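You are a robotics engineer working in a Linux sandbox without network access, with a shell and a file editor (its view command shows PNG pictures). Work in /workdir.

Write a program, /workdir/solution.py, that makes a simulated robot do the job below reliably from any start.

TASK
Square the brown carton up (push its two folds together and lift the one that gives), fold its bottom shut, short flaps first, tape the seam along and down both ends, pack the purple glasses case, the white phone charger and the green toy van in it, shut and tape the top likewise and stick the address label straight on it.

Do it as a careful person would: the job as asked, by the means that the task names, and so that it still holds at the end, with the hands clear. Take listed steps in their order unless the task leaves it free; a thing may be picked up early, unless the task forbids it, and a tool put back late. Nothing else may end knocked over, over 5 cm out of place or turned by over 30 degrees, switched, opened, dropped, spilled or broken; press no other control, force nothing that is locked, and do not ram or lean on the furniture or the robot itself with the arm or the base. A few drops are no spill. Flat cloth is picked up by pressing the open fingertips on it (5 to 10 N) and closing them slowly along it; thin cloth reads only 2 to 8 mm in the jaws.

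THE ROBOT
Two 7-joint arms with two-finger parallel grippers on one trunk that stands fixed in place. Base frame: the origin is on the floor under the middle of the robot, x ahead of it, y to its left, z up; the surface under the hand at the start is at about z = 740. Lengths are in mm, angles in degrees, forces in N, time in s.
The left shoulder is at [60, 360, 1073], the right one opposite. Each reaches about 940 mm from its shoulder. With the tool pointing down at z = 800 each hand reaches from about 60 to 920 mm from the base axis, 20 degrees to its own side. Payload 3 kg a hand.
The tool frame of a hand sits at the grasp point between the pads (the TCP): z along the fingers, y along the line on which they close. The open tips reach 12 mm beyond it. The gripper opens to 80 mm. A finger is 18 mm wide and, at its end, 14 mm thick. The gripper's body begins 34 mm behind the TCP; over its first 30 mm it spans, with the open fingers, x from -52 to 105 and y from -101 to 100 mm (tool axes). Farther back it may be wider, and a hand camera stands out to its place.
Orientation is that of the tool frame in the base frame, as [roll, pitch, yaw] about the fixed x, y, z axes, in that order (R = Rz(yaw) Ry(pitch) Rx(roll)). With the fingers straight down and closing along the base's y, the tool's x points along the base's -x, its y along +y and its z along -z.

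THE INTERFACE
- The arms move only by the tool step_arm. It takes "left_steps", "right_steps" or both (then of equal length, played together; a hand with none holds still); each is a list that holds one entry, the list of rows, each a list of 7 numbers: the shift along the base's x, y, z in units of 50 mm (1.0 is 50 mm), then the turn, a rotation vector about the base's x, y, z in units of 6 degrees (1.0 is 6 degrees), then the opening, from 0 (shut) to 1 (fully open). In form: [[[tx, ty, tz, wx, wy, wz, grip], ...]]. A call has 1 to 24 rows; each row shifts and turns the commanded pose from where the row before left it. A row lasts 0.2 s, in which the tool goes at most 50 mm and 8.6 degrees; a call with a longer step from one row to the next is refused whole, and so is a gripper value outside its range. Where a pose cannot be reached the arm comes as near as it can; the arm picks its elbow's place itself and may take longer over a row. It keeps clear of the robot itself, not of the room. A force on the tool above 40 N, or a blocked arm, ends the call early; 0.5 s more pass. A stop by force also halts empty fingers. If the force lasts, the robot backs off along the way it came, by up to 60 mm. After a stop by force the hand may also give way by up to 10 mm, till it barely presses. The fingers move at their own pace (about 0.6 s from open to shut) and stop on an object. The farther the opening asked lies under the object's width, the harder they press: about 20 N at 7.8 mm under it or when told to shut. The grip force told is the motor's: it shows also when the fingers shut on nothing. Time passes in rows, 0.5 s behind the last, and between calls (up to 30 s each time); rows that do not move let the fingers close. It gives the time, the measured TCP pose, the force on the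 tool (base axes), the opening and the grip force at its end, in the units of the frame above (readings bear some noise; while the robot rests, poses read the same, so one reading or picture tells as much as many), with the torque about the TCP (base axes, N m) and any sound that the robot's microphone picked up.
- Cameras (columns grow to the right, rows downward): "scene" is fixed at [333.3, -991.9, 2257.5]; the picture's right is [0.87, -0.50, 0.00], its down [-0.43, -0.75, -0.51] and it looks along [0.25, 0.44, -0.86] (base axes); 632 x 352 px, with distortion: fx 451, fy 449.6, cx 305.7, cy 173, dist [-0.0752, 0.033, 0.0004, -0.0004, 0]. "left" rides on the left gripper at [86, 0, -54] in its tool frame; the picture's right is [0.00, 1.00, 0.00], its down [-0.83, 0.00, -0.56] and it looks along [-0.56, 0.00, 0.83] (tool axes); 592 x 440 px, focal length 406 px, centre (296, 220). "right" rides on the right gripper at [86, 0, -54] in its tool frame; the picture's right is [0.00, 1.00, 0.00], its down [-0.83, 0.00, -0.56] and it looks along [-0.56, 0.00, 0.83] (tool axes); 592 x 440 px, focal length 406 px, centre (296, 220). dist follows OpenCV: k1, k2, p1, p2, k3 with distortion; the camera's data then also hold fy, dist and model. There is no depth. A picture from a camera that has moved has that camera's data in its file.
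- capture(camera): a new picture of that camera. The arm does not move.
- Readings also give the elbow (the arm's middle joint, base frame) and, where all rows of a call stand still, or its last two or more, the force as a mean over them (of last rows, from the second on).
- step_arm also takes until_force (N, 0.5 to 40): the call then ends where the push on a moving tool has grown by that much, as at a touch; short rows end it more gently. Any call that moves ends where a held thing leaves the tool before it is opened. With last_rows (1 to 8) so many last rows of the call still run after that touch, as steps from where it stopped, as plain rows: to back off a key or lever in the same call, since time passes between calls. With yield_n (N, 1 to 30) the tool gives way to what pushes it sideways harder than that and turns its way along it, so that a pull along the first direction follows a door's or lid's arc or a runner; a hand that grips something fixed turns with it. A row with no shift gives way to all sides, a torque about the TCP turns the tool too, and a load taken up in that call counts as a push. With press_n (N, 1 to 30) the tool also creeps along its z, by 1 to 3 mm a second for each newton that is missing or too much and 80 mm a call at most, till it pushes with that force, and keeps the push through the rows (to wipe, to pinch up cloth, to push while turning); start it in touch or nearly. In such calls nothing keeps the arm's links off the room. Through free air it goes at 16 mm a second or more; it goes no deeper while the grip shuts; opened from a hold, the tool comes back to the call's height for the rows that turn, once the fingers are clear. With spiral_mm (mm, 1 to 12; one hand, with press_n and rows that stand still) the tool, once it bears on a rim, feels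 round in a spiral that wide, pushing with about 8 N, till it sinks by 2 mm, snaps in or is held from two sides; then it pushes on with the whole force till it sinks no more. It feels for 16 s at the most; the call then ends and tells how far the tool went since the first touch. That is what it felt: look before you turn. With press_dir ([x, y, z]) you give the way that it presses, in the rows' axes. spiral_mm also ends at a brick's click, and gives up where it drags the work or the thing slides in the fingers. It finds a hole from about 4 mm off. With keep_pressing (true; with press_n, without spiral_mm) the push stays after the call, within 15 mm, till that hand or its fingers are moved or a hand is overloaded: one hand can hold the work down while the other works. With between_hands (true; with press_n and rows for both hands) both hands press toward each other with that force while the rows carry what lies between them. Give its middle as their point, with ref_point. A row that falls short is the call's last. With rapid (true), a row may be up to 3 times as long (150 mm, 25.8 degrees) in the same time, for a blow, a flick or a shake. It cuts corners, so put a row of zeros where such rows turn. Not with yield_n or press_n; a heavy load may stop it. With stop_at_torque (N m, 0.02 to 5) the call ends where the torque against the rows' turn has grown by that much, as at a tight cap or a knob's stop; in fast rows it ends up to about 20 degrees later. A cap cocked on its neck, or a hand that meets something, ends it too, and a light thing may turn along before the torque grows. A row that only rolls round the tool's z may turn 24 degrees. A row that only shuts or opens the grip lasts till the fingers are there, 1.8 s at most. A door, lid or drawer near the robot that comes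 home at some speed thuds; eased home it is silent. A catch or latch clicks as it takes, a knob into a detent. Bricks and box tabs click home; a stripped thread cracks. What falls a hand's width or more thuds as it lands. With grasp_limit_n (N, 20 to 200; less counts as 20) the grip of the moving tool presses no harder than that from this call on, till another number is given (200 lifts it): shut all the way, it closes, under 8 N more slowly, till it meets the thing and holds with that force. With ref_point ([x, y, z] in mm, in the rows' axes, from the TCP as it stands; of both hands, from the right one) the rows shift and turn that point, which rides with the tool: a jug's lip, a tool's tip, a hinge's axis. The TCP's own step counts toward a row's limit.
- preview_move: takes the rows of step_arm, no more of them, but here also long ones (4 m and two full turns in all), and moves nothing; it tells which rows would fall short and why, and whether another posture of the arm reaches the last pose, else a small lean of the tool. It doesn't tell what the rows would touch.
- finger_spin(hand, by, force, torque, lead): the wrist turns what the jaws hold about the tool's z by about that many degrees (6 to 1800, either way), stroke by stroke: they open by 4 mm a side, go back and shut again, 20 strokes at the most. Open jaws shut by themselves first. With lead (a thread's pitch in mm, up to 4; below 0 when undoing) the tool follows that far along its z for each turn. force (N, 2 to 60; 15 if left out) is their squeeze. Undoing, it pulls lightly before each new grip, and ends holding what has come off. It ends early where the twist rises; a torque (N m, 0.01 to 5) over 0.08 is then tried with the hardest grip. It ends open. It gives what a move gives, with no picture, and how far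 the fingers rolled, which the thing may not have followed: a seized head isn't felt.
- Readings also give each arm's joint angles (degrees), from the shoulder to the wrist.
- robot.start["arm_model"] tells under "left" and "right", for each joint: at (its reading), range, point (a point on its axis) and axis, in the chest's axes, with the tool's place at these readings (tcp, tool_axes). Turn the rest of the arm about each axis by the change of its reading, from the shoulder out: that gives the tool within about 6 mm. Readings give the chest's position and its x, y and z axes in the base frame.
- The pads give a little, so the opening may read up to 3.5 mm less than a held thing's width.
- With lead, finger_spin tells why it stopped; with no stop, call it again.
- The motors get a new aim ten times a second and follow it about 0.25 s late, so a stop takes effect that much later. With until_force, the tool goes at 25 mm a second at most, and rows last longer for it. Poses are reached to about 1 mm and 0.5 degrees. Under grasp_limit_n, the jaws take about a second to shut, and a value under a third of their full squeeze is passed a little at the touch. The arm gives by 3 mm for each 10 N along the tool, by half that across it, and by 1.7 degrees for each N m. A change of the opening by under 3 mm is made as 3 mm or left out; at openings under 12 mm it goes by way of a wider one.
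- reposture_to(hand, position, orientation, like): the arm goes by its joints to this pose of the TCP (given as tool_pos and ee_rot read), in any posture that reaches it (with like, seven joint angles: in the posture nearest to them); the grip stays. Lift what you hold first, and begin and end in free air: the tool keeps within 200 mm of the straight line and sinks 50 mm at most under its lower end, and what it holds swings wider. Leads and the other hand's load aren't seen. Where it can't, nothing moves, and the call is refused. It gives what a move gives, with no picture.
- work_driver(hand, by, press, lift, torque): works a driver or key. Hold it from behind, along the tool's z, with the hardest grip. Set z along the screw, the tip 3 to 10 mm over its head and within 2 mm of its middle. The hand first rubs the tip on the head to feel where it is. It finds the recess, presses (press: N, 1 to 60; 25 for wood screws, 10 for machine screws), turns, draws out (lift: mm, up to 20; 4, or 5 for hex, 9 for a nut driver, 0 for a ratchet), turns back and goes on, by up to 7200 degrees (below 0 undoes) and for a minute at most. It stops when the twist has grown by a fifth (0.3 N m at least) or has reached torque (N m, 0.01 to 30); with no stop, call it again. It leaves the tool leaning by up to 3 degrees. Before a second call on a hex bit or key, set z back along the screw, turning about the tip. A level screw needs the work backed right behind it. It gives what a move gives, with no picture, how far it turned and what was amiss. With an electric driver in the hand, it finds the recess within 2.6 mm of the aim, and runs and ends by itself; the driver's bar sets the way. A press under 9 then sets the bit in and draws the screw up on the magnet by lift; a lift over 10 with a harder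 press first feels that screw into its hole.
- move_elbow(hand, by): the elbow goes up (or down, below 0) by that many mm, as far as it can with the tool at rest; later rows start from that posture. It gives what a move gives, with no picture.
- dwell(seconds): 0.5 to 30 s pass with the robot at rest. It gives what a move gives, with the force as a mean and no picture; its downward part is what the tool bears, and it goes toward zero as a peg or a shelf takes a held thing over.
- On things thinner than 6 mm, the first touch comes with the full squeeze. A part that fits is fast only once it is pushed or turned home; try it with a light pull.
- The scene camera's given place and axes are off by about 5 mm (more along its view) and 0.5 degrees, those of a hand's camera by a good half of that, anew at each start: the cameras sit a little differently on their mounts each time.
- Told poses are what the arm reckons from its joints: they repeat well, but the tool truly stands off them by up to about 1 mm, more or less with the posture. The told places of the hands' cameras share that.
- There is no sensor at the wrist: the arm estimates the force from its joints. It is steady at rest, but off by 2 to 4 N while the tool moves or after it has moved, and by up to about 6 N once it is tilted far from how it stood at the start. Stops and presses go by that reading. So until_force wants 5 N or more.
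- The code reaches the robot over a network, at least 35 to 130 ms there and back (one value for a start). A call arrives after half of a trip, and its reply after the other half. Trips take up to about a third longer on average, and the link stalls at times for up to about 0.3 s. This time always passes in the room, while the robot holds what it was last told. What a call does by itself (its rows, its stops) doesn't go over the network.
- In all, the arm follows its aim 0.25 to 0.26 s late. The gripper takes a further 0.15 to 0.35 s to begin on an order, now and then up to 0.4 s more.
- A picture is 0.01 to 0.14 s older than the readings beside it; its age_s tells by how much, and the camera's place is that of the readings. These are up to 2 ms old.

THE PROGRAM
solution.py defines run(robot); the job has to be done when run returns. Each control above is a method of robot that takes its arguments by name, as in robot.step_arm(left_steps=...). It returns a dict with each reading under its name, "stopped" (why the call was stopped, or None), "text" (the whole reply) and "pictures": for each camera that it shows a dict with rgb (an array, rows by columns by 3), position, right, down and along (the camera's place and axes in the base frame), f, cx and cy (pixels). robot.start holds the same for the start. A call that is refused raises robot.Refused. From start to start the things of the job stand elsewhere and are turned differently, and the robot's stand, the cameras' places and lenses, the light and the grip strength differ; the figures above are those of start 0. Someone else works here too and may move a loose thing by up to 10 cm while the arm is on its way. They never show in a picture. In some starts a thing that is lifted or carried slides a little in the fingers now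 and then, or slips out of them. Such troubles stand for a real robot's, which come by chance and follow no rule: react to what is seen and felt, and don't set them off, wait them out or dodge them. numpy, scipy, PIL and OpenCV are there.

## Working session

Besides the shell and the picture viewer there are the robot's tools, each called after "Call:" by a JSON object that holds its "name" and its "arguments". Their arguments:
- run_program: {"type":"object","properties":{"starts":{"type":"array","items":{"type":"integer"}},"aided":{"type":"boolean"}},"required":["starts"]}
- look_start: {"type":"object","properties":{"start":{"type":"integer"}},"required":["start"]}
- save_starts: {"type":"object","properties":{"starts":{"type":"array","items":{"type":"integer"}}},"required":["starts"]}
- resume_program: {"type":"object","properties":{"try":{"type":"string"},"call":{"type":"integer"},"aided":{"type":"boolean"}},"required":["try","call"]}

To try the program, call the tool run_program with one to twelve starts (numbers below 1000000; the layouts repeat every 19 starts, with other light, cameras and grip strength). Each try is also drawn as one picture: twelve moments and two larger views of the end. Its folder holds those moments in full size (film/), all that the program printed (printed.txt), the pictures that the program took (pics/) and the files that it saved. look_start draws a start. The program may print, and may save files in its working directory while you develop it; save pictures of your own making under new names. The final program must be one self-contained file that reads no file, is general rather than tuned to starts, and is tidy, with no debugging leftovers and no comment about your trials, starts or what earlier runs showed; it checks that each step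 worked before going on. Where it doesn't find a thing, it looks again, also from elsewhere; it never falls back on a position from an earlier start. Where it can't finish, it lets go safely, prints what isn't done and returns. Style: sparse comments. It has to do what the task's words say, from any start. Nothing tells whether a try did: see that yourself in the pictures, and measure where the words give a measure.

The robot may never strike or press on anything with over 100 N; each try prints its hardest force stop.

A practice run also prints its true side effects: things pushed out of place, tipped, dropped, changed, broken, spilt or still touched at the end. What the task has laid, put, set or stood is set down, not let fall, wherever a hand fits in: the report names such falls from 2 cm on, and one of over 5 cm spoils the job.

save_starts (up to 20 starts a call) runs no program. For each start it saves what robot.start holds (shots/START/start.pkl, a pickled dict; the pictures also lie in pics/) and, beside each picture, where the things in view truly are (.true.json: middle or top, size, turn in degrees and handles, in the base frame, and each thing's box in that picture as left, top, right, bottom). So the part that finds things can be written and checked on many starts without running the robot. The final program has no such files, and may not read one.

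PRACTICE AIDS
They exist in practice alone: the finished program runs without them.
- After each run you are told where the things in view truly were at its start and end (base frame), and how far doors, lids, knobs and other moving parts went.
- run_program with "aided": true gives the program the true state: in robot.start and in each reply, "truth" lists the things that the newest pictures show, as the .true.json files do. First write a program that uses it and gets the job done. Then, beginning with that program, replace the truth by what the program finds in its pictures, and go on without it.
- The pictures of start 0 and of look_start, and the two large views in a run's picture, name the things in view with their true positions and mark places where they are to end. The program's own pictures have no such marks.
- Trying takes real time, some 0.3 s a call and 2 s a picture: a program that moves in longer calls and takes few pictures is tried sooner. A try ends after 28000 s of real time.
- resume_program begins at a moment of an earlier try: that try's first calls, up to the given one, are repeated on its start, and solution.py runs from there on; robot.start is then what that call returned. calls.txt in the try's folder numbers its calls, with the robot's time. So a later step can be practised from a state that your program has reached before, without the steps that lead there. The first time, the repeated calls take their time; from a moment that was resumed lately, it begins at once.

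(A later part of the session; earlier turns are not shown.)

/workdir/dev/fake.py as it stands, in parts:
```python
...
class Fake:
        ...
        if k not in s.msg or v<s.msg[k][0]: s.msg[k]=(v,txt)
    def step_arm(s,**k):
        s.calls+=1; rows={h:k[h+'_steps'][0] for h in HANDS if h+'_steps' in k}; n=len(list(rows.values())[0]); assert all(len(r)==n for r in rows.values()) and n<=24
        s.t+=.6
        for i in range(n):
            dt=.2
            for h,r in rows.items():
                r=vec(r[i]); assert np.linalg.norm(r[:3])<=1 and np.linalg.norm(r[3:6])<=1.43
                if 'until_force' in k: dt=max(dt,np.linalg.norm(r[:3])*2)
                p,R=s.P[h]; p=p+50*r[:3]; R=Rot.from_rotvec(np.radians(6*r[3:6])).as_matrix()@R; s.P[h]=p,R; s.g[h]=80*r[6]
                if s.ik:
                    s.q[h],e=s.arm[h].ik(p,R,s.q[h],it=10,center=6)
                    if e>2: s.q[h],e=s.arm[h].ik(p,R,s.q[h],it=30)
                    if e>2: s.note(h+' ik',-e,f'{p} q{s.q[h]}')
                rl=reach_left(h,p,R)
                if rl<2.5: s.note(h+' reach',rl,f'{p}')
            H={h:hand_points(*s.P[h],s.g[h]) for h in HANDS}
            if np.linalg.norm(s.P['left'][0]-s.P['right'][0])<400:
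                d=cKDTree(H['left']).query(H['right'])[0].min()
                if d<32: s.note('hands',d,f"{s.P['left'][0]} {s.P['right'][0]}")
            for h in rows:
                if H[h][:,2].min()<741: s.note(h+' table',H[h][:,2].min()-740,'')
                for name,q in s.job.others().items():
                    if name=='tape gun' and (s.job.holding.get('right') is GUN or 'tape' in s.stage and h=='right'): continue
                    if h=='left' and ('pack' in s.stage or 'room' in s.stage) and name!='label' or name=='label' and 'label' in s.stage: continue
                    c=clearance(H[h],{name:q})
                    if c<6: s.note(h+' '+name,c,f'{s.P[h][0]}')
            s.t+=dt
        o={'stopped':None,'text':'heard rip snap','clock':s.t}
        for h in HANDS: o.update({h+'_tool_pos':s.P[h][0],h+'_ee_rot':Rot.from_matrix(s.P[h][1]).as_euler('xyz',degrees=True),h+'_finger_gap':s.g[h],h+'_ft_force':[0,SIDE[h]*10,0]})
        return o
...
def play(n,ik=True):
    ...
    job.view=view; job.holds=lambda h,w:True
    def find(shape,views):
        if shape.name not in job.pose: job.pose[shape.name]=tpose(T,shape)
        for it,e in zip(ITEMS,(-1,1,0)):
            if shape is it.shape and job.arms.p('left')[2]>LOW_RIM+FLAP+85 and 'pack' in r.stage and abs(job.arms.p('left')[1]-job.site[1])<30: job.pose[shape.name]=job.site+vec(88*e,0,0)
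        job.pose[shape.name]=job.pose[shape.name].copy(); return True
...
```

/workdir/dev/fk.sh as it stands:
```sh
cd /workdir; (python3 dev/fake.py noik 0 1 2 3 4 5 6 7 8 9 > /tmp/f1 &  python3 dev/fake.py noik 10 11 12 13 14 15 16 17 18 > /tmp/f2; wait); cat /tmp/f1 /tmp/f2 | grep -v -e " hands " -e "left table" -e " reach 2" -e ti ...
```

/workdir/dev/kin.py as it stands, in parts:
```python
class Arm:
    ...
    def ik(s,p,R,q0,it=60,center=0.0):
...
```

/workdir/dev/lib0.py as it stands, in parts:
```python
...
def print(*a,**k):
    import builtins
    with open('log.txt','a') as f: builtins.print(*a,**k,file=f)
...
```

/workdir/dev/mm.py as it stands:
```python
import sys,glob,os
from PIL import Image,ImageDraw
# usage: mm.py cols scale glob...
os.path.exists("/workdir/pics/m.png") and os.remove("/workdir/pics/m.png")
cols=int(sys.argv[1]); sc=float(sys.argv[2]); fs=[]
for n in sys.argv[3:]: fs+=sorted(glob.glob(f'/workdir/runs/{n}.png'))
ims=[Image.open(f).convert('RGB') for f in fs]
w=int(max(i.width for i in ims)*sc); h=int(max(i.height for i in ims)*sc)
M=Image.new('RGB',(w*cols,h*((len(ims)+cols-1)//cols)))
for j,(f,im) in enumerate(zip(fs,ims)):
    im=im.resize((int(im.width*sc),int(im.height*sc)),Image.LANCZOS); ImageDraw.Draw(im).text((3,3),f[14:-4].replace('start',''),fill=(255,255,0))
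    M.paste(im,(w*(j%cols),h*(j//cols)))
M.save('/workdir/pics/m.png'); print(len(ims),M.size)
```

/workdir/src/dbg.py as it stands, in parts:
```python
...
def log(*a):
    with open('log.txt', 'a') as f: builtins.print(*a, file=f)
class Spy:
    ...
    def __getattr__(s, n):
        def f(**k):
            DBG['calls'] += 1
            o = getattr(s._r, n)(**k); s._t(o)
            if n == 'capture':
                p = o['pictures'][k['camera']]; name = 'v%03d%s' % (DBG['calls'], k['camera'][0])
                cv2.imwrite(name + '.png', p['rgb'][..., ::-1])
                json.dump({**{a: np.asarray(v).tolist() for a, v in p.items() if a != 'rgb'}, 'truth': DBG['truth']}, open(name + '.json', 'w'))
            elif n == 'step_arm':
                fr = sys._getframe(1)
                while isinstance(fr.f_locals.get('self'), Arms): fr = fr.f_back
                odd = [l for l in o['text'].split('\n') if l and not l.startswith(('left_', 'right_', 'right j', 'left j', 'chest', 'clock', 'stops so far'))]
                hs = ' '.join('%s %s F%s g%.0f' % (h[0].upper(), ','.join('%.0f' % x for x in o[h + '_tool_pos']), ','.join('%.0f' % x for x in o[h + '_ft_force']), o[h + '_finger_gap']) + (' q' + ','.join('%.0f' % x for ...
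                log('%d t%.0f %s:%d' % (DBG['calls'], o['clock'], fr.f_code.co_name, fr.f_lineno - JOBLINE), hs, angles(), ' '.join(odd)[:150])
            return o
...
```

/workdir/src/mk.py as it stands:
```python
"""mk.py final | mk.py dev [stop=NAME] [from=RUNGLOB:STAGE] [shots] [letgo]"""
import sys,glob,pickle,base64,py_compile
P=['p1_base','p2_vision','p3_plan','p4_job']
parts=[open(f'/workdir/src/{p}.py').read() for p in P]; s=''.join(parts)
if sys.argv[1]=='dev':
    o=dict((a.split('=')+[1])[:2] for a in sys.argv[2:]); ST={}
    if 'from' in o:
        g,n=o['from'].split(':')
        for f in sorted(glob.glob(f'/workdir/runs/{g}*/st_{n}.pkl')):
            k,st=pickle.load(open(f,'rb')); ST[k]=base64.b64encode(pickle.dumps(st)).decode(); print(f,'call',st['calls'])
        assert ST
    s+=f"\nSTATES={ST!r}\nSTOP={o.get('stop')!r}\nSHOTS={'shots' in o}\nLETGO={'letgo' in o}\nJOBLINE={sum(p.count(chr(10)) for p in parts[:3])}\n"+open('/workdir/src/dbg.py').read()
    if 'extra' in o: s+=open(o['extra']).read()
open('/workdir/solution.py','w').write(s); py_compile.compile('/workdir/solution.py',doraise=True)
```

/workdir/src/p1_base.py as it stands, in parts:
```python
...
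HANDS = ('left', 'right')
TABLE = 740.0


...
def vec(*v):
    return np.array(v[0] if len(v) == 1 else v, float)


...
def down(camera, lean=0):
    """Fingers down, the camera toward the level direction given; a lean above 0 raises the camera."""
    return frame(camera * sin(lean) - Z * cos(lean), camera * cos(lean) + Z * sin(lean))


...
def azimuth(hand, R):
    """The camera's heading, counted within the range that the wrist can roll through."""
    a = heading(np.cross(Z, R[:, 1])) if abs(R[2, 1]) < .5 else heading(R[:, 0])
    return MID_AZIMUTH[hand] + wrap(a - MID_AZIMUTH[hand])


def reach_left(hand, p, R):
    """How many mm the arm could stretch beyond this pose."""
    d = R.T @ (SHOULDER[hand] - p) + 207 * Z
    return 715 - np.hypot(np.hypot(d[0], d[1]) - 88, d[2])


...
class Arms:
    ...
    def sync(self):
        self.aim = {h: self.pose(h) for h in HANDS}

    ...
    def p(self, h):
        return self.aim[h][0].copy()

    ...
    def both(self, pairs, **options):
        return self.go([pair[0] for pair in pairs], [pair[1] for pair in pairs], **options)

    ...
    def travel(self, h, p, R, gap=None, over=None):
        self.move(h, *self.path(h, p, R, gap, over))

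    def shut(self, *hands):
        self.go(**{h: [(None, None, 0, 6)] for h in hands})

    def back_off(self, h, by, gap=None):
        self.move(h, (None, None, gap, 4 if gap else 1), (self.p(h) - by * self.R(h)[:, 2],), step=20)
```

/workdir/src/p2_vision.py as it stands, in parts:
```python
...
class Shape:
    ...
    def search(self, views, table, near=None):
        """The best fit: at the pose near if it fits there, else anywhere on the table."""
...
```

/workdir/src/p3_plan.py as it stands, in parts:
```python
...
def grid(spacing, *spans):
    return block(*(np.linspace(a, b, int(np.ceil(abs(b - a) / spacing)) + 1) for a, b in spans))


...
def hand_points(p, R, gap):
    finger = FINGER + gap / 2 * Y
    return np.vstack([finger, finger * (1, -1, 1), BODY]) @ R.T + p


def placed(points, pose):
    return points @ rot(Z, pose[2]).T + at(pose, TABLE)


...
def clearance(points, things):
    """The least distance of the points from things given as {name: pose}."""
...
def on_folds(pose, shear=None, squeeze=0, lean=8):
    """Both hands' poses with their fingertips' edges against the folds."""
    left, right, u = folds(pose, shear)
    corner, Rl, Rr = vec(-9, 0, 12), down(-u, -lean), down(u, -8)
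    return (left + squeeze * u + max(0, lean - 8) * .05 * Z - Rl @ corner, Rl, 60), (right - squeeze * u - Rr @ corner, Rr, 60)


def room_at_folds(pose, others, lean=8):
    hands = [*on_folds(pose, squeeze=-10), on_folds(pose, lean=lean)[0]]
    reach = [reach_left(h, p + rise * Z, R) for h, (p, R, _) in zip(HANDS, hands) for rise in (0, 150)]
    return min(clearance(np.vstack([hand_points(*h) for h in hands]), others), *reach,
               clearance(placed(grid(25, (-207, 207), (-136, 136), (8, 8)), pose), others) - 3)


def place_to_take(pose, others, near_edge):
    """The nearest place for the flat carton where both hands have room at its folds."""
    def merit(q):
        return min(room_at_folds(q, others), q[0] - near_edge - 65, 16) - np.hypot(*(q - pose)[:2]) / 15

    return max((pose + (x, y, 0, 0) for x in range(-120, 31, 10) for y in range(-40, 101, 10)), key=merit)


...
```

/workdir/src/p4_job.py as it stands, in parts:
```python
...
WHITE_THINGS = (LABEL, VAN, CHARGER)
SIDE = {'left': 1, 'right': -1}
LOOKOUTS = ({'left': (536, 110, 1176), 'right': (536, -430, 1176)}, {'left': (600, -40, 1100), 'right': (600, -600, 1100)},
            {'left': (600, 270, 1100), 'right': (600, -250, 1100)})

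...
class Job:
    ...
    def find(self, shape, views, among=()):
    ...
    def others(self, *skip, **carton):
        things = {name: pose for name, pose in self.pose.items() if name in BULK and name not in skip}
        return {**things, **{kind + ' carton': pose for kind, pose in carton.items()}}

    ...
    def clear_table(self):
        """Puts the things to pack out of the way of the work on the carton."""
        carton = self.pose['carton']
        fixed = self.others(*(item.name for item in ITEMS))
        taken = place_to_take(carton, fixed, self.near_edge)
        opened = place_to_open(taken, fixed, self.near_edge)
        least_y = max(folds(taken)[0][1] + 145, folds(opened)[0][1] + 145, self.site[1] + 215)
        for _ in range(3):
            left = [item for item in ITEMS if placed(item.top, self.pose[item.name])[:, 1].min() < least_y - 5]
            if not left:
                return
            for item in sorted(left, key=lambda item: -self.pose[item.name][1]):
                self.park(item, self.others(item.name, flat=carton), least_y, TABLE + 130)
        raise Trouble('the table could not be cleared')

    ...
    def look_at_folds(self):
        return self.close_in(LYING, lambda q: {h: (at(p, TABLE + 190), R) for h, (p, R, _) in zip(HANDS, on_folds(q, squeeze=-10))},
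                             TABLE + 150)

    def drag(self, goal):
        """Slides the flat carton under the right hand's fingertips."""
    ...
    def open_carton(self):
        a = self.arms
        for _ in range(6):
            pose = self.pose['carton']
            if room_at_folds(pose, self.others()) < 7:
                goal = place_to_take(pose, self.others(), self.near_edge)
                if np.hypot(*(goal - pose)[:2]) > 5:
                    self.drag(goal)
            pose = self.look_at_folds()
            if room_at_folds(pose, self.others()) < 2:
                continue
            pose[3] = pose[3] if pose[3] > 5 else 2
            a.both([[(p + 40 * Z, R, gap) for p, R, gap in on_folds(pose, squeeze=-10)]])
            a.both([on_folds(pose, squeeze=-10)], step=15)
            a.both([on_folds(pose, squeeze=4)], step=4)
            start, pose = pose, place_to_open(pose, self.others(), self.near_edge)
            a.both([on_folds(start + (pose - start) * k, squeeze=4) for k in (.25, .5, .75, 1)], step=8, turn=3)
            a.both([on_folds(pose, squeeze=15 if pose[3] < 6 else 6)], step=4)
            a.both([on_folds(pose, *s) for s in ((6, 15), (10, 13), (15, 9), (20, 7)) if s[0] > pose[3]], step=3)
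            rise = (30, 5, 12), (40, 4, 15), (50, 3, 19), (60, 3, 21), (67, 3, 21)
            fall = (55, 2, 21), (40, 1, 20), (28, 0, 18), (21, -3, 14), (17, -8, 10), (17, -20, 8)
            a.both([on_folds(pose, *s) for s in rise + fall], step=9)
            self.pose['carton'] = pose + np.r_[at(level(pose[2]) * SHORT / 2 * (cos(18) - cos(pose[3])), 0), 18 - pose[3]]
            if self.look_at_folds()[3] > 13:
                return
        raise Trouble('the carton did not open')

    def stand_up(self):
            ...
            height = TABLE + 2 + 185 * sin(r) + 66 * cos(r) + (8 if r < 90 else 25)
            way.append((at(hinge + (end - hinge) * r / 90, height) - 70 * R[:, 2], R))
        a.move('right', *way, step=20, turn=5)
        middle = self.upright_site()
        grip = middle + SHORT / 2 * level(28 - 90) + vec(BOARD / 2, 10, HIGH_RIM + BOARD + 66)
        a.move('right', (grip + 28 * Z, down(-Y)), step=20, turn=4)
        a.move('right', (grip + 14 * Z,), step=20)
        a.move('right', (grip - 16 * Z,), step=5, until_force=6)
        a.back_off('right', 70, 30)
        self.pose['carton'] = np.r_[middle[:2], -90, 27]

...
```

```bash
cd /workdir; python3 - <<'E'
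s=open('src/p3_plan.py').read()
s=s[:s.index("def room_at_folds")]+'''def askew(pose):
    return abs(pose[2] + 90) > 6


def room_at_folds(pose, others):
    """The room for the hands to turn the flat carton square to the table or, once it is, to open it."""
    room = []
    for turn in np.linspace(pose[2], -90, 3) if askew(pose) else pose[2:3]:
        q = vec(*pose[:2], turn, pose[3])
        hands = [*on_folds(q, squeeze=-10), on_folds(q, lean=8 if askew(pose) else 21)[0]]
        room += [reach_left(h, p + rise * Z, R) for h, (p, R, _) in zip(HANDS, hands) for rise in (0, 150)]
        room += [clearance(np.vstack([hand_points(*h) for h in hands]), others),
                 clearance(placed(grid(25, (-207, 207), (-136, 136), (8, 8)), q), others) - 3]
    return min(room)


def place_to_open(pose, others, near_edge):
    """The place that the flat carton is best slid to; its own, if that will do."""
    def room(q):
        return min(room_at_folds(q, others), q[0] - near_edge - 65, 16 if askew(q) else min(q[0] - 635, 16))

    if room(pose) > 6:
        return pose
    return max((pose + (x, y, 0, 0) for x in range(-120, 61, 10) for y in range(-40, 101, 10)),
               key=lambda q: room(q) - np.hypot(*(q - pose)[:2]) / 15)
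'''
open('src/p3_plan.py','w').write(s)
s=open('src/p4_job.py').read()
s=s.replace("""        taken = place_to_take(carton, fixed, self.near_edge)
        opened = place_to_open(taken, fixed, self.near_edge)
""","""        taken = place_to_open(carton, fixed, self.near_edge)
        opened = place_to_open(vec(*taken[:2], -90, taken[3]), fixed, self.near_edge)
""")
old=s[s.index("            pose = self.pose['carton']\n            if room_at_folds"):s.index("            a.both([on_folds(pose, squeeze=15")]
s=s.replace(old,"""            goal = place_to_open(self.pose['carton'], self.others(), self.near_edge)
            if np.hypot(*(goal - self.pose['carton'])[:2]) > 5:
                self.drag(goal)
            pose = self.look_at_folds()
            if room_at_folds(pose, self.others()) < 2:
                continue
            pose[3] = pose[3] if pose[3] > 5 else 2
            a.both([[(p + 40 * Z, R, gap) for p, R, gap in on_folds(pose, squeeze=-10)]])
            a.both([on_folds(pose, squeeze=-10)], step=15)
            if askew(pose):
                a.both([on_folds(pose, squeeze=4)], step=4)
                pose[2] = -90
""" + """                a.both([on_folds(pose, squeeze=4), on_folds(pose, squeeze=-10)], step=8, turn=3)
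                continue
""")
s=s.replace("""                pose[2] = -90
                a.both([on_folds(pose, squeeze=4), on_folds(pose, squeeze=-10)], step=8, turn=3)
""","""                way = [on_folds(vec(*pose[:2], turn, pose[3]), squeeze=4) for turn in np.linspace(pose[2], -90, 6)[1:]]
                pose[2] = -90
                a.both(way + [on_folds(pose, squeeze=-10)], step=8, turn=3)
""")
s=s.replace("""        for _ in range(6):
            goal = place""","""        for _ in range(8):
            goal = place""")
s=s.replace("""        a.back_off('right', 70, 30)
""","""        a.back_off('right', 150, 30)
        a.reposture('right', middle + vec(-30, -260, 1240), down(-Y, 5))
""")
open('src/p4_job.py','w').write(s)
s=open('src/p1_base.py').read()
s=s.replace("""    def shut(self, *hands):""","""    def reposture(self, h, p, R):
        \"\"\"Goes to a pose in free air with the elbow up and the wrist unflipped.\"\"\"
        like = [0, 15, 0, 100, 0, 75, float(SIDE[h] * (azimuth(h, R) - 180))]
        try:
            self.now = self.robot.reposture_to(hand=h, position=p.tolist(), like=like,
                                               orientation=Rotation.from_matrix(R).as_euler('xyz', degrees=True).tolist())
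            self.sync()
        except self.robot.Refused:
            self.travel(h, p, R)

    def shut(self, *hands):""")
s=s.replace("TABLE = 740.0\n","SIDE = {'left': 1, 'right': -1}\nTABLE = 740.0\n")
open('src/p1_base.py','w').write(s)
s=open('src/p4_job.py').read().replace("SIDE = {'left': 1, 'right': -1}\n","")
open('src/p4_job.py','w').write(s)
s=open('dev/fake.py').read()
s=s.replace("    def step_arm(s,**k):","""    def reposture_to(s,hand,position,orientation,like):
        s.P[hand]=vec(position),Rot.from_euler('xyz',orientation,degrees=True).as_matrix(); s.q[hand]=s.arm[hand].ik(*s.P[hand],like)[0]; return s.read()
    def step_arm(s,**k):""").replace("        o={'stopped'","        return s.read()\n    def read(s):\n        o={'stopped'").replace("def find(shape,views):","def find(shape,views,among=()):")
open('dev/fake.py','w').write(s)
s=open('src/dbg.py').read()
s=s.replace("elif n == 'step_arm':","elif n in ('step_arm', 'reposture_to'):").replace("if h + '_steps' in k)","if h + '_steps' in k or k.get('hand') == h)")
open('src/dbg.py','w').write(s)
E
bash dev/fk.sh | grep -v -e "pick:1" -e parked
```

```text
layout 0
  carton [ 722. -310.  -98.    2.] -> [ 712. -246.  -90.   18.] site [ 640. -130.    0.]
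layout 1
  carton [ 768. -314.  -80.    2.] -> [ 698. -230.  -90.   18.] site [ 640. -130.    0.]
layout 2
  carton [ 680. -273.  -85.    2.] -> [ 660. -179.  -85.   18.] site [ 640. -130.    0.]
layout 3
  carton [ 735. -270.  -90.    2.] -> [ 695. -246.  -90.   18.] site [ 640. -130.    0.]
layout 4
  carton [ 669. -299.  -89.    2.] -> [ 649. -215.  -89.   18.] site [ 640. -130.    0.]
layout 5
  carton [ 735. -270.  -90.    2.] -> [ 695. -246.  -90.   18.] site [ 640. -130.    0.]
layout 6
  carton [ 735. -370.  -90.    2.] -> [ 695. -336.  -90.   18.] site [ 640. -205.    0.]
layout 7
  carton [ 701. -297. -107.    2.] -> [ 661. -263.  -90.   18.] site [ 640. -130.    0.]
layout 8
  carton [ 720. -279. -110.    2.] -> [ 650. -255.  -90.   18.] site [ 640. -168.    0.]
layout 9
  carton [ 735. -270.  -90.    2.] -> [ 675. -256.  -90.   18.] site [ 640. -130.    0.]
layout 10
  carton [ 753. -311.  -81.    2.] -> [ 723. -217.  -90.   18.] site [ 640. -130.    0.]
layout 11
  carton [ 683. -211. -100.    2.] -> [ 653. -187.  -90.   18.] site [ 640. -130.    0.]
layout 12
  carton [ 667. -305.  -92.    2.] -> [ 657. -231.  -92.   18.] site [ 640. -175.    0.]
layout 13
  carton [ 705. -259. -111.    2.] -> [ 655. -255.  -90.   18.] site [ 640. -130.    0.]
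layout 14
  carton [ 694. -204.  -85.    2.] -> [ 694. -200.  -85.   18.] site [ 679. -130.    0.]
   open the carton open_carton:201 right tape gun 6 [ 713. -421.  760.]
layout 15
  carton [ 735. -320.  -90.    2.] -> [ 695. -296.  -90.   18.] site [ 640. -155.    0.]
layout 16
  carton [ 730. -303.  -64.    2.] -> [ 660. -249.  -90.   18.] site [ 640. -130.    0.]
layout 17
  carton [ 735. -370.  -90.    2.] -> [ 685. -346.  -90.   18.] site [ 640. -205.    0.]
layout 18
  carton [ 717. -348.  -80.    2.] -> [ 687. -254.  -90.   18.] site [ 640. -130.    0.]
```

```bash
cd /workdir; cat > dev/lg <<'E'
#!/usr/bin/env python3
"""lg RUNGLOB [stage[,stage]|-] [q]   ; '-' = summary only"""
import sys,glob,re
for d in sorted(glob.glob(f'/workdir/runs/{sys.argv[1]}*')):
    print('#',d.split('/')[-1]); L=open(d+'/log.txt').read().split('\n'); want=sys.argv[2].split(',') if sys.argv[2:] else None; cur=None; last=''
    if want==['last']: want=[[l.split()[1] for l in L if l.startswith('== ') and 'done' not in l][-1]]
    for i,l in enumerate(L):
        if l.startswith('== ') and not l.startswith('== done'): cur=l.split()[1]
        if 'q' not in sys.argv[3:]: l=re.sub(r' q-?\d+(,-?\d+){6}','',l)
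        l=re.sub(r'stopped in row (\d+) \((\w+) hand\): the force on the tool changed.*','TOUCH',l).replace('-0,','0,').replace('-0 ','0 ')
        if want==['-']:
            if l.startswith('FAILED') or 'stopped' in l or 'reach' in l: print(cur,l[:220])
            elif l.startswith('== done'): last+=' %s:%s'%(l.split()[2],l.split()[4])
            elif l.startswith('   see') and float(re.search(r' (-?\d\.\d\d) ',l)[1])<.78: print(cur,l[:150])
        elif want is None or cur in want: print(l[:210])
    if last: print(last)
E
chmod +x dev/lg; python3 src/mk.py dev shots
```

```text
(no output)
```

Call:
{"name": "run_program", "arguments": {"starts": [9,17,16], "aided": true}}

```text
start 9: the program ran to its end; ended at 251 s after 113 calls; force stops 0; side effects: post carton back bottom is still touched; post gun is still touched; picture: runs/039_start9/film.png
truly, at the start (base frame, mm): brown carton middle [735.0, -185.0, 742.0], turned -90.0 degrees; purple glasses case middle [675.0, 5.0, 758.0], turned 2.0 degrees; brown carton inside top [690.0, -185.0, 828.0], turned -90.0 degrees; white phone charger middle [598.0, 195.0, 754.0], turned 123.0 degrees; green toy van middle [699.0, 145.0, 759.0], turned -99.0 degrees; address label middle [875.0, 55.0, 815.0], turned -90.0 degrees; brown carton back bottom flap middle [641.0, -355.0, 752.0], turned to 0.0 degrees (shut 90.0, open 0.0); brown carton right bottom flap middle [645.0, -390.0, 745.0], turned to -0.0 degrees (shut 90.0, open 0.0); brown carton back wall middle [735.0, -355.0, 752.0], turned to 178.0 degrees (shut 90.0, open 0.0); brown carton right wall middle [735.0, -391.0, 745.0], turned to 2.0 degrees (shut 90.0, open 0.0); brown carton front bottom flap middle [641.0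, -185.0, 742.0], turned to 0.0 degrees (shut 90.0, open 0.0); brown carton left bottom flap middle [645.0, -150.0, 749.0], turned to 0.0 degrees (shut 90.0, open 0.0); brown carton back top flap middle [829.0, -355.0, 752.0], turned to 0.0 degrees (shut 90.0, open 0.0); brown carton right top flap middle [825.0, -390.0, 745.0], turned to -0.0 degrees (shut 90.0, open 0.0); red tape gun middle [749.0, -596.0, 769.0], turned 10.0 degrees; brown carton left wall middle [735.0, -150.0, 749.0], turned to 2.0 degrees (shut 90.0, open 0.0)
truly, at the end (base frame, mm): brown carton middle [638.0, -218.0, 876.0], turned 0.0 degrees; purple glasses case middle [785.0, 259.0, 758.0], turned -45.0 degrees; brown carton inside top [638.0, -131.0, 921.0], turned 0.0 degrees; address label middle [875.0, 55.0, 815.0], turned -90.0 degrees; brown carton back bottom flap middle [644.0, -87.0, 927.0], turned to 90.3 degrees (shut 90.0, open 0.0); brown carton back wall middle [643.0, -44.0, 876.0], turned to 92.1 degrees (shut 90.0, open 0.0); red tape gun middle [500.0, -130.0, 1058.0], turned 1.0 degrees; brown carton right bottom flap middle [720.0, -129.0, 923.0], turned to 90.1 degrees (shut 90.0, open 0.0); brown carton left bottom flap middle [562.0, -133.0, 923.0], turned to 90.0 degrees (shut 90.0, open 0.0); brown carton front bottom flap middle [638.0, -175.0, 927.0], turned to 90.3 degrees (shut 90.0, open 0.0); brown carton right wall middle [763.0, -130.0, 876.0], turned to 87.9 degrees (shut 90.0, open 0.0); brown carton left wall middle [519.0, -132.0, 876.0], turned to 87.9 degrees (shut 90.0, open 0.0); brown carton right top flap middle [762.0, -131.0, 787.0], turned to 1.1 degrees (shut 90.0, open 0.0); brown carton left top flap middle [518.0, -131.0, 787.0],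 turned to -1.3 degrees (shut 90.0, open 0.0); brown carton front top flap middle [638.0, -217.0, 783.0], turned to 1.4 degrees (shut 90.0, open 0.0); label feeder middle [901.0, 55.0, 777.0], turned -90.0 degrees
truly, parts that move: brown carton back bottom flap turns from 90 (shut) to 0 (open) degrees: 0 at the start, -15.6 to 90.3 on the way, 90.3 at the end; brown carton right bottom flap turns from 90 (shut) to 0 (open) degrees: -0 at the start, -30.8 to 164.3 on the way, 90.1 at the end; brown carton back wall turns from 90 (shut) to 0 (open) degrees: 178 at the start, 45.6 to 178 on the way, 92.1 at the end; brown carton right wall turns from 90 (shut) to 0 (open) degrees: 2 at the start, 2 to 134.4 on the way, 87.9 at the end; brown carton front bottom flap turns from 90 (shut) to 0 (open) degrees: 0 at the start, -0.2 to 90.3 on the way, 90.3 at the end; brown carton left bottom flap turns from 90 (shut) to 0 (open) degrees: 0 at the start, -57.5 to 158.9 on the way, 90 at the end; brown carton back top flap turns from 90 (shut) to 0 (open) degrees: 0 at the start, -1 to 4.3 on the way, 1.5 at the end; brown carton right top flap turns from 90 (shut) to 0 (open) degrees: -0 at the start, -0 to 1.3 on the way, 1.1 at the end
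FAILED tape_bottom the tape was not cut

start 17: the program ran to its end; ended at 268 s after 125 calls; force stops 0; side effects: post carton back bottom is still touched; post gun is still touched; picture: runs/039_start17/film.png
truly, at the start (base frame, mm): brown carton middle [735.0, -285.0, 742.0], turned -90.0 degrees; purple glasses case middle [737.0, 104.0, 758.0], turned -166.0 degrees; brown carton inside top [690.0, -285.0, 828.0], turned -90.0 degrees; white phone charger middle [680.0, -72.0, 754.0], turned -105.0 degrees; green toy van middle [781.0, -38.0, 759.0], turned -8.0 degrees; address label middle [875.0, -45.0, 815.0], turned -90.0 degrees; brown carton back bottom flap middle [641.0, -455.0, 752.0], turned to 0.0 degrees (shut 90.0, open 0.0); brown carton front bottom flap middle [641.0, -285.0, 742.0], turned to 0.0 degrees (shut 90.0, open 0.0); brown carton back wall middle [735.0, -455.0, 752.0], turned to 178.0 degrees (shut 90.0, open 0.0); brown carton left bottom flap middle [645.0, -250.0, 749.0], turned to 0.0 degrees (shut 90.0, open 0.0); brown carton left wall middle [735.0, -250.0, 749.0], turned to 2.0 degrees (shut 90.0, open 0.0); brown carton back top flap middle [829.0, -455.0, 752.0], turned to 0.0 degrees (shut 90.0, open 0.0); red tape gun middle [749.0, -696.0, 769.0], turned 10.0 degrees; brown carton front top flap middle [829.0, -285.0, 742.0], turned to 0.0 degrees (shut 90.0, open 0.0)
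truly, at the end (base frame, mm): purple glasses case middle [737.0, 104.0, 758.0], turned -166.0 degrees; white phone charger middle [610.0, 180.0, 754.0], turned -45.0 degrees; green toy van middle [696.0, 247.0, 759.0], turned 134.0 degrees; address label middle [875.0, -45.0, 815.0], turned -90.0 degrees; brown carton back bottom flap middle [644.0, -158.0, 927.0], turned to 90.3 degrees (shut 90.0, open 0.0); brown carton back wall middle [644.0, -115.0, 876.0], turned to 91.6 degrees (shut 90.0, open 0.0); red tape gun middle [505.0, -206.0, 1057.0], turned 1.0 degrees; brown carton left bottom flap middle [563.0, -204.0, 923.0], turned to 90.3 degrees (shut 90.0, open 0.0); brown carton front bottom flap middle [640.0, -246.0, 927.0], turned to 90.3 degrees (shut 90.0, open 0.0); brown carton left wall middle [520.0, -203.0, 876.0], turned to 88.4 degrees (shut 90.0, open 0.0); brown carton back top flap middle [644.0, -117.0, 783.0], turned to 2.0 degrees (shut 90.0, open 0.0); label feeder middle [901.0, -45.0, 777.0], turned -90.0 degrees
truly, parts that move: brown carton back bottom flap turns from 90 (shut) to 0 (open) degrees: 0 at the start, -19.7 to 90.3 on the way, 90.3 at the end; brown carton front bottom flap turns from 90 (shut) to 0 (open) degrees: 0 at the start, -0.1 to 90.3 on the way, 90.3 at the end; brown carton back wall turns from 90 (shut) to 0 (open) degrees: 178 at the start, 46.2 to 178 on the way, 91.6 at the end; brown carton left bottom flap turns from 90 (shut) to 0 (open) degrees: 0 at the start, -57.8 to 159.1 on the way, 90.3 at the end; brown carton left wall turns from 90 (shut) to 0 (open) degrees: 2 at the start, 2 to 133.8 on the way, 88.4 at the end; brown carton back top flap turns from 90 (shut) to 0 (open) degrees: 0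 at the start, -1 to 3.6 on the way, 2 at the end; brown carton front top flap turns from 90 (shut) to 0 (open) degrees: 0 at the start, 0 to 2.1 on the way, 2 at the end; brown carton left top flap turns from 90 (shut) to 0 (open) degrees: 0 at the start, -1.3 to 0 on the way, -1.2 at the end
FAILED tape_bottom the tape was not cut

start 16: the program ran to its end; ended at 258 s after 126 calls; force stops 0; side effects: post carton back bottom is still touched; post gun is still touched; picture: runs/039_start16/film.png
truly, at the start (base frame, mm): brown carton middle [693.0, -227.0, 742.0], turned -64.0 degrees; purple glasses case middle [657.0, -10.0, 758.0], turned -11.0 degrees; brown carton inside top [653.0, -246.0, 828.0], turned -64.0 degrees; white phone charger middle [638.0, 228.0, 754.0], turned 46.0 degrees; green toy van middle [722.0, 131.0, 759.0], turned 5.0 degrees; address label middle [843.0, 54.0, 815.0], turned -120.0 degrees; brown carton left bottom flap middle [597.0, -235.0, 749.0], turned to 0.0 degrees (shut 90.0, open 0.0); brown carton front bottom flap middle [609.0, -268.0, 742.0], turned to 0.0 degrees (shut 90.0, open 0.0); label feeder middle [866.0, 41.0, 777.0], turned -120.0 degrees; brown carton back bottom flap middle [684.0, -420.0, 752.0], turned to 0.0 degrees (shut 90.0, open 0.0); brown carton left wall middle [677.0, -195.0, 749.0], turned to 2.0 degrees (shut 90.0, open 0.0); brown carton right bottom flap middle [703.0, -450.0, 745.0], turned to -0.0 degrees (shut 90.0, open 0.0); brown carton back wall middle [768.0, -379.0, 752.0], turned to 178.0 degrees (shut 90.0, open 0.0); brown carton left top flap middle [758.0, -155.0, 749.0], turned to 0.0 degrees (shut 90.0, open 0.0)
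truly, at the end (base frame, mm): brown carton middle [640.0, -216.0, 876.0], turned 0.0 degrees; purple glasses case middle [799.0, 267.0, 758.0], turned -45.0 degrees; brown carton inside top [640.0, -130.0, 921.0], turned 0.0 degrees; white phone charger middle [638.0, 228.0, 754.0], turned 46.0 degrees; address label middle [843.0, 54.0, 815.0], turned -120.0 degrees; brown carton back bottom flap middle [645.0, -86.0, 927.0], turned to 90.3 degrees (shut 90.0, open 0.0); red tape gun middle [502.0, -131.0, 1058.0], turned 0.0 degrees; brown carton back wall middle [645.0, -43.0, 876.0], turned to 91.6 degrees (shut 90.0, open 0.0); brown carton right bottom flap middle [721.0, -129.0, 922.0], turned to 91.4 degrees (shut 90.0, open 0.0); brown carton left bottom flap middle [564.0, -131.0, 923.0], turned to 90.7 degrees (shut 90.0, open 0.0); brown carton front bottom flap middle [640.0, -173.0, 927.0], turned to 90.3 degrees (shut 90.0, open 0.0); brown carton left wall middle [521.0, -129.0, 876.0], turned to 88.4 degrees (shut 90.0, open 0.0); brown carton right top flap middle [763.0, -130.0, 787.0], turned to 1.1 degrees (shut 90.0, open 0.0); brown carton left top flap middle [520.0, -129.0, 786.0], turned to -1.3 degrees (shut 90.0, open 0.0); brown carton front top flap middle [640.0, -216.0, 783.0], turned to 0.9 degrees (shut 90.0, open 0.0); label feeder middle [866.0, 41.0, 777.0], turned -120.0 degrees
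truly, parts that move: brown carton left bottom flap turns from 90 (shut) to 0 (open) degrees: 0 at the start, -57.8 to 161.1 on the way, 90.7 at the end; brown carton front bottom flap turns from 90 (shut) to 0 (open) degrees: 0 at the start, -0.2 to 90.3 on the way, 90.3 at the end; brown carton back bottom flap turns from 90 (shut) to 0 (open) degrees: 0 at the start, -26.2 to 90.3 on the way, 90.3 at the end; brown carton left wall turns from 90 (shut) to 0 (open) degrees: 2 at the start, 2 to 134.6 on the way, 88.4 at the end; brown carton right bottom flap turns from 90 (shut) to 0 (open) degrees: -0 at the start, -31.2 to 163.4 on the way, 91.4 at the end; brown carton back wall turns from 90 (shut) to 0 (open) degrees: 178 at the start, 45.4 to 178 on the way, 91.6 at the end; brown carton left top flap turns from 90 (shut) to 0 (open) degrees: 0 at the start, -1.6 to 0 on the way, -1.3 at the end; brown carton front top flap turns from 90 (shut) to 0 (open) degrees: 0 at the start, 0 to 2 on the way, 0.9 at the end
FAILED tape_bottom the tape was not cut
```

```bash
cd /workdir; dev/lg 039 -; dev/lg 039_start9 tape_bottom; tail -22 runs/034_start9/log.txt | cut -c1-200; ls runs/039_start9/v1*png
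```

```text
# 039_start16
tape_bottom FAILED the tape was not cut
 survey:4 clear_table:16 open_carton:46 stand_up:56 square:69 fold_bottom_short_flaps:83 fold_bottom_long_flaps:94
# 039_start17
survey    see label 0.75 [872.2 -40.3   0.2] true ([875.0, -45.0, 815.0], -90.0, 0) 0.1s
tape_bottom FAILED the tape was not cut
 survey:4 clear_table:28 open_carton:48 stand_up:58 square:68 fold_bottom_short_flaps:82 fold_bottom_long_flaps:93
# 039_start9
tape_bottom FAILED the tape was not cut
 survey:4 clear_table:16 open_carton:36 stand_up:46 square:56 fold_bottom_short_flaps:70 fold_bottom_long_flaps:81
# 039_start9
== tape_bottom
82 t182 look_from:42 L 611,21,1167 F0,-1,0 g80 R 610,-281,1168 F2,1,3 g80 |bbf53 fbf45 lbf89 lw88 rbf89 @640,-131,927 bf0 
   see carton 0.94 [ 641.1 -129.6    0.    55.    45.4] true |bbf53 fbf45 lbf89 lw88 rbf89 @640,-131,927 bf0 0.1s
85 t185 tape:407 L 562,-130,1027 F-1,-1,-2 g80 R 609,-410,1168 F1,-1,1 g80 |bbf53 fbf45 lbf89 lw88 rbf89 @640,-131,927 bf0 
86 t188 tape:408 L 563,-130,942 F-1,-1,12 g79 |bbf88 fbf88 lbf90 lw88 rbf90 @640,-132,927 bf0 
87 t191 look_from:42 R 702,-620,940 F2,0,2 g80 |bbf89 fbf88 lbf90 lw88 rbf90 @640,-131,927 bf0 
   see tape gun 0.92 [ 780.  -581.1    9.6] true ([749.0, -596.0, 769.0], 10.0, 0) 0.0s
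89 t193 take_gun:375 R 712,-620,830 F2,-1,1 g50 |bbf89 fbf89 lbf90 lw88 rbf90 @640,-131,927 bf0 
90 t196 take_gun:376 R 712,-620,769 F1,-1,2 g50 |bbf89 fbf89 lbf90 lw88 rbf90 @640,-131,927 bf0 
91 t198 take_gun:377 R 711,-620,770 F0,0,2 g22 |bbf89 fbf89 lbf90 lw88 rbf90 @640,-131,927 bf0 
92 t200 take_gun:380 R 711,-621,899 F0,1,-4 g22 |bbf89 fbf89 lbf90 lw88 rbf90 @640,-131,927 bf0 
93 t206 tape:412 R 848,-201,1070 F4,0,-5 g22 |bbf89 fbf89 lbf90 lw88 rbf90 @640,-132,927 bf0 
94 t207 tape:412 R 847,-130,1050 F3,0,-6 g22 |bbf89 fbf89 lbf90 lw88 rbf90 @640,-131,927 bf0 
95 t209 tape:415 R 832,-130,1049 F3,0,-5 g22 |bbf89 fbf89 lbf90 lw88 rbf90 @640,-131,927 bf0 
96 t213 tape:416 R 812,-131,1122 F3,0,-5 g22 |bbf89 fbf89 lbf90 lw88 rbf90 @640,-131,927 bf0 
97 t216 tape:417 R 765,-130,1126 F6,0,3 g22 |bbf90 fbf90 lbf90 lw88 rbf90 @640,-131,927 bf0 heard: rip
98 t218 tape:418 R 720,-130,1127 F5,-1,4 g22 |bbf90 fbf90 lbf90 lw88 rbf90 @640,-131,927 bf0 heard: rip
99 t224 tape:423 L 642,-66,948 F-2,-2,-2 g80 |bbf90 fbf90 lbf90 lw88 rbf90 @640,-131,927 bf0 
100 t225 tape:425 L 642,-66,943 F-4,-2,9 g80 |bbf90 fbf90 lbf90 lw88 rbf90 @640,-131,927 bf0 
101 t230 tape:426 R 544,-130,1082 F5,0,2 g22 |bbf90 fbf90 lbf90 lw88 rbf90 @640,-131,927 bf0 heard: rip, rip
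102 t232 tape:426 R 506,-130,1062 F5,-1,0 g22 |bbf90 fbf90 lbf90 lw88 rbf90 @640,-131,927 bf0 heard: rip
103 t235 tape:427 R 390,-130,1061 F3,-1,0 g22 |bbf90 fbf90 lbf90 lw88 rbf90 @640,-131,927 bf0 heard: rip, rip
104 t240 tape:428 R 347,-130,1014 F1,-1,4 g22 |bbf90 fbf90 lbf90 lw88 rbf90 @640,-131,927 bf0 
105 t242 tape:429 R 350,-130,972 F5,0,5 g27 |bbf90 fbf90 lbf90 lw88 rbf90 @640,-131,927 bf0 
106 t245 tape:431 R 384,-130,1019 F2,-1,9 g28 |bbf90 fbf90 lbf90 lw88 rbf90 @640,-131,927 bf0 heard: rip
107 t247 tape:431 R 417,-129,1046 F1,0,11 g30 |bbf90 fbf90 lbf90 lw88 rbf90 @640,-131,927 bf0 heard: rip
108 t248 tape:431 R 429,-129,1054 F2,-1,12 g31 |bbf90 fbf90 lbf90 lw88 rbf90 @640,-131,927 bf0 heard: rip
109 t249 tape:431 R 442,-130,1062 F2,-1,11 g32 |bbf90 fbf90 lbf90 lw88 rbf90 @640,-131,927 bf0 
110 t250 tape:431 R 453,-130,1066 F2,-1,14 g33 |bbf90 fbf90 lbf90 lw88 rbf90 @640,-131,927 bf0 
FAILED the tape was not cut

   note: ['heard: rip']
down t204.3 L [641 -45 943] [-1.2 -2.4 22.4] R [ 347 -110  971] [-2.7 -0.3 -3.5] bbf=90 fbf=90 ftf=2 lbf=90 rbf=90 W=87.7 f [ 642. -197.  876.] 0.0
    T [-0.33, 1.07, 0.16] 22.1 []
35 t206.9 L [641 -45 943] [-1.4 -1.7 22.5] R [ 382 -110 1018] [ 0.  -0.4 -4.2] bbf=90 fbf=90 ftf=2 lbf=90 rbf=90 W=87.7 f [ 642. -197.  876.] 0.0
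    T [-0.19, 0.98, 0.04] 22.1 []
45 t208.8 L [641 -45 943] [-1.7 -1.8 22.6] R [ 407 -110 1038] [-0.7  0.4 -5.1] bbf=90 fbf=90 ftf=2 lbf=90 rbf=90 W=87.7 f [ 642. -197.  876.] 0.0
    T [-0.2, 0.97, -0.07] 22.1 []
   note: ['heard: snap']
50 t210.0 L [641 -45 943] [-1.3 -2.6 22.1] R [ 420 -110 1046] [-0.3 -0.3 -4.9] bbf=90 fbf=90 ftf=2 lbf=90 rbf=90 W=87.7 f [ 642. -197.  876.] 0.0
    T [-0.31, 0.79, 0.03] 22.1 []
55 t211.2 L [641 -45 943] [-1.5 -2.3 22.4] R [ 432 -110 1054] [-0.5 -2.1 -4.1] bbf=90 fbf=90 ftf=2 lbf=90 rbf=90 W=87.7 f [ 642. -197.  876.] 0.0
    T [-0.34, 1.11, -0.04] 22.1 []
60 t212.4 L [641 -45 943] [-1.4 -2.1 22.5] R [ 444 -110 1059] [-1.7 -0.2 -3.3] bbf=90 fbf=90 ftf=2 lbf=90 rbf=90 W=87.7 f [ 642. -197.  876.] 0.0
    T [-0.37, 1.15, -0.04] 22.1 []
draw t213.8 L [641 -45 943] [-1.5 -2.  22.6] R [ 445 -110 1054] [-0.4  0.7 -4.8] bbf=90 fbf=90 ftf=2 lbf=90 rbf=90 W=87.7 f [ 642. -197.  876.] 0.0
    T [-0.22, 1.0, 0.01] 22.1 []
away t216.1 L [641 -45 943] [-1.7 -1.6 22.7] R [ 407 -111 1054] [ 4.6 -0.5 -5.6] bbf=90 fbf=90 ftf=2 lbf=90 rbf=90 W=87.7 f [ 642. -197.  876.] 0.0
    T [-0.09, 0.49, 0.37] 22.1 []
away t219.7 L [641 -45 943] [-0.5 -1.5 22.4] R [ 338 -111 1040] [ 4.3  0.8 -5.9] bbf=90 fbf=90 ftf=2 lbf=90 rbf=90 W=87.7 f [ 642. -197.  876.] 0.0
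    T [-0.15, 0.68, 0.28] 22.1 []
look t226.5 L [458  28 952] [-1.6 -3.4 -2.3] R [ 339 -111 1040] [ 3.4  1.1 -5.6] bbf=90 btf=2 fbf=90 lbf=90 rbf=90 W=87.7 f [ 640. -189.  876.] 0.0
    T [-0.19, 0.59, 0.07] 22.1 []
runs/039_start9/v111s.png
runs/039_start9/v112l.png
runs/039_start9/v113r.png
```

```bash
cd /workdir; sed -n '/^def run/,$p' runs/033_start9/solution.py | tail -40; echo ------;  sed -n '/^def run/,$p' runs/034_start9/solution.py | tail -30; cut -c1-120 runs/033_start9/log.txt | grep -v "^    T" | tail -32;  head -8 runs/034_start9/log.txt | cut -c1-150; python3 dev/mm.py 3 .7 '039_start9/v111s' '039_start9/v112l' '039_start9/v113r'
```

```text
def run(robot):
    b=Bot(robot); C=A(640,-110,0); T=927.75; XF=C[0]+123.5+2; XN=C[0]-123.5+2
    def g(x,z,a): return gun((x,-110,z),a)
    try:
        take_gun(b,A(749,-596,769),10)
        b.go(right=[((720,-450,1000),gun((0,0,0),60)[1]),gun((XF+40,-250,T-20),95),g(XF+30,T-55,95)]); gg(b,'near')
        b.go(right=[g(XF+9,T-55,97),(None,None,None,2)],step=5); gg(b,'on')
        b.go(right=[g(XF+9,T-2,97),g(XF+8,T+8,95),g(XF+4,T+14,92)],step=5); gg(b,'edge')
        b.go(right=[g(XF-8,T+15,88),g(XF-20,T+12,85)],step=4,turn=3); gg(b,'over')
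        b.go(right=[g(XF-55,T+11,82)],step=6); gg(b,'top')
        side_hold(b,C,T); gg(b,'side'); b.cap('left','a0')
        b.go(right=[g(XF-100,T+10,45),g(C[0],T+8,32)],step=8,turn=4); gg(b,'mid'); b.cap('left','a1')
        b.go(right=[g(XN+5,T+8,32)],step=10); gg(b,'end')
        b.go(right=[g(XN-9*sind(t),T+9*cosd(t),32-t/6) for t in (0,22,45,68,90)],step=4,turn=3); gg(b,'round')
        b.go(right=[g(XN-10,T-70,17)],step=6); gg(b,'down'); b.cap('scene','a2')
        for a in (35,50,58,66,74):
            d=max(12,27.5*cosd(117-a))-2
            b.go(right=[g(XN-d,T-70,a)],step=6,turn=3); gg(b,a)
        b.cap('scene','a3')
        b.go(right=[g(XN-50,T-70,74)],step=5); gg(b,'away')
        b.go(right=[g(XN-90,T-70,74)],step=5); gg(b,'away'); b.cap('scene','a4')
        b.go(left=[(b.cp('left')+A(0,40,60),),look_pose((XN,-110,T-20),(.55,-1,-.8),250,right=-X)]); b.cap('left','a5'); gg(b,'look')
    except Halt: pass
------
def run(robot):
    b=Bot(robot); C=A(640,-110,0); T=927.75; XF=C[0]+123.5+2; XN=C[0]-123.5+2
    def g(x,z,a): return gun((x,-110,z),a)
    try:
        b.go(right=[g(XN-7,T-5,17),g(XN-7,T-42,17)],step=6); gg(b,'down')
        for a in (35,45,50,55,60):
            d=max(12,27*cosd(112-a))-5
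            b.go(right=[g(XN-d,T-42,a)],step=6,turn=3); gg(b,a)
        b.cap('scene','a3')
        b.go(right=[g(XN-12,T-48,60)],step=3); gg(b,'draw')
        b.go(right=[g(XN-50,T-48,60)],step=5); gg(b,'away')
        b.go(right=[g(XN-90,T-48,50)],step=5); gg(b,'away'); b.cap('scene','a4')
        b.go(left=[(b.cp('left')+A(0,40,60),),look_pose((XN,-110,T-20),(.55,-1,-.8),250,right=-X)]); b.cap('left','a5'); gg(b,'look')
    except Halt: pass
near t168.1 L [ 561 -111  942] [ 0.  -1.4  8.3] R [ 846 -110 1050] [ 3.3 -2.  -3.5] bbf=88 fbf=87 ftf=2 lbf=90 rbf=90 W=
on t169.7 L [ 561 -111  942] [-0.6 -1.   8.2] R [ 832 -110 1048] [ 8.1 -0.1 -4. ] bbf=88 fbf=87 ftf=2 lbf=90 rbf=90 W=87
edge t173.9 L [ 561 -111  942] [-0.1 -0.5  8.2] R [ 811 -109 1121] [ 4.4  1.  -5.3] bbf=88 fbf=87 ftf=2 lbf=90 rbf=90 W=
   note: ['heard: rip']
over t177.2 L [ 561 -110  940] [ 0.2 -0.9  5.5] R [ 764 -109 1124] [4.4 0.  1.5] bbf=90 fbf=90 lbf=90 rbf=90 W=87.7 f [ 
   note: ['heard: rip']
top t179.4 L [ 561 -110  940] [ 0.6 -0.5  5. ] R [ 720 -109 1125] [ 3.5 -0.3  4.2] bbf=90 fbf=90 lbf=90 rbf=90 W=87.7 f 
side t187.1 L [640 -45 943] [-4.9  0.5 22.3] R [ 720 -109 1125] [ 4.  -2.   4.8] bbf=90 fbf=90 ftf=2 lbf=90 rbf=90 W=87.
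   note: ['heard: rip, rip']
   note: ['heard: rip']
mid t194.6 L [640 -45 943] [-4.8 -1.  22.4] R [ 505 -109 1060] [ 4.8 -1.   2.3] bbf=90 fbf=90 ftf=3 lbf=90 rbf=90 W=87.7
   note: ['heard: rip, rip']
end t197.8 L [640 -45 943] [-4.9 -0.5 22.6] R [ 389 -109 1060] [5.2 0.8 1.2] bbf=90 fbf=90 ftf=3 lbf=90 rbf=90 W=87.7 f 
   note: ['heard: rip']
round t202.0 L [640 -45 943] [-5.2 -0.1 22.9] R [ 346 -109 1012] [ 1.5 -1.2 -6.2] bbf=90 fbf=90 ftf=3 lbf=90 rbf=90 W=87
down t205.2 L [640 -45 943] [-4.6 -0.6 22.5] R [ 346 -109  942] [ 1.4  0.7 -5.6] bbf=90 fbf=90 ftf=3 lbf=90 rbf=90 W=87.
35 t208.7 L [640 -45 943] [-5.3 -0.7 22.9] R [ 380 -109  988] [ 0.1  0.7 -4.8] bbf=90 fbf=90 ftf=3 lbf=90 rbf=90 W=87.7 
50 t211.1 L [642 -45 943] [-0.8 -2.2 21. ] R [ 416 -108 1018] [-5.9 -1.9 -1.4] bbf=90 fbf=90 ftf=2 lbf=90 rbf=90 W=87.7 
58 t212.5 L [644 -43 943] [ 5.1 -2.3 20.7] R [ 435 -107 1031] [-15.1   0.6   9.3] bbf=90 fbf=90 lbf=90 rbf=90 W=87.8 f [
66 t214.0 L [644 -43 943] [ 6.  -1.6 20.2] R [ 454 -106 1043] [-20.3  -1.7  23.2] bbf=90 fbf=90 lbf=90 rbf=90 W=88.4 f [
   stopped: stopped in row 4 (right hand): the force on the tool passed its limit at 45 N (the readings are from after t
HALT t215.6 L [645 -43 943] [-0.3 -2.3  1.4] R [ 474 -103 1052] [ 1.4  0.9 -0.9] bbf=90 fbf=91 lbf=98 rbf=94 W=88.9 f [ 
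   note: ['heard: rip']
down t204.3 L [641 -45 943] [-1.2 -2.4 22.4] R [ 347 -110  971] [-2.7 -0.3 -3.5] bbf=90 fbf=90 ftf=2 lbf=90 rbf=90 W=87.7 f [ 642. -197.  876.] 0.0
    T [-0.33, 1.07, 0.16] 22.1 []
35 t206.9 L [641 -45 943] [-1.4 -1.7 22.5] R [ 382 -110 1018] [ 0.  -0.4 -4.2] bbf=90 fbf=90 ftf=2 lbf=90 rbf=90 W=87.7 f [ 642. -197.  876.] 0.0
    T [-0.19, 0.98, 0.04] 22.1 []
45 t208.8 L [641 -45 943] [-1.7 -1.8 22.6] R [ 407 -110 1038] [-0.7  0.4 -5.1] bbf=90 fbf=90 ftf=2 lbf=90 rbf=90 W=87.7 f [ 642. -197.  876.] 0.0
    T [-0.2, 0.97, -0.07] 22.1 []
   note: ['heard: snap']
3 (1326, 308)
```

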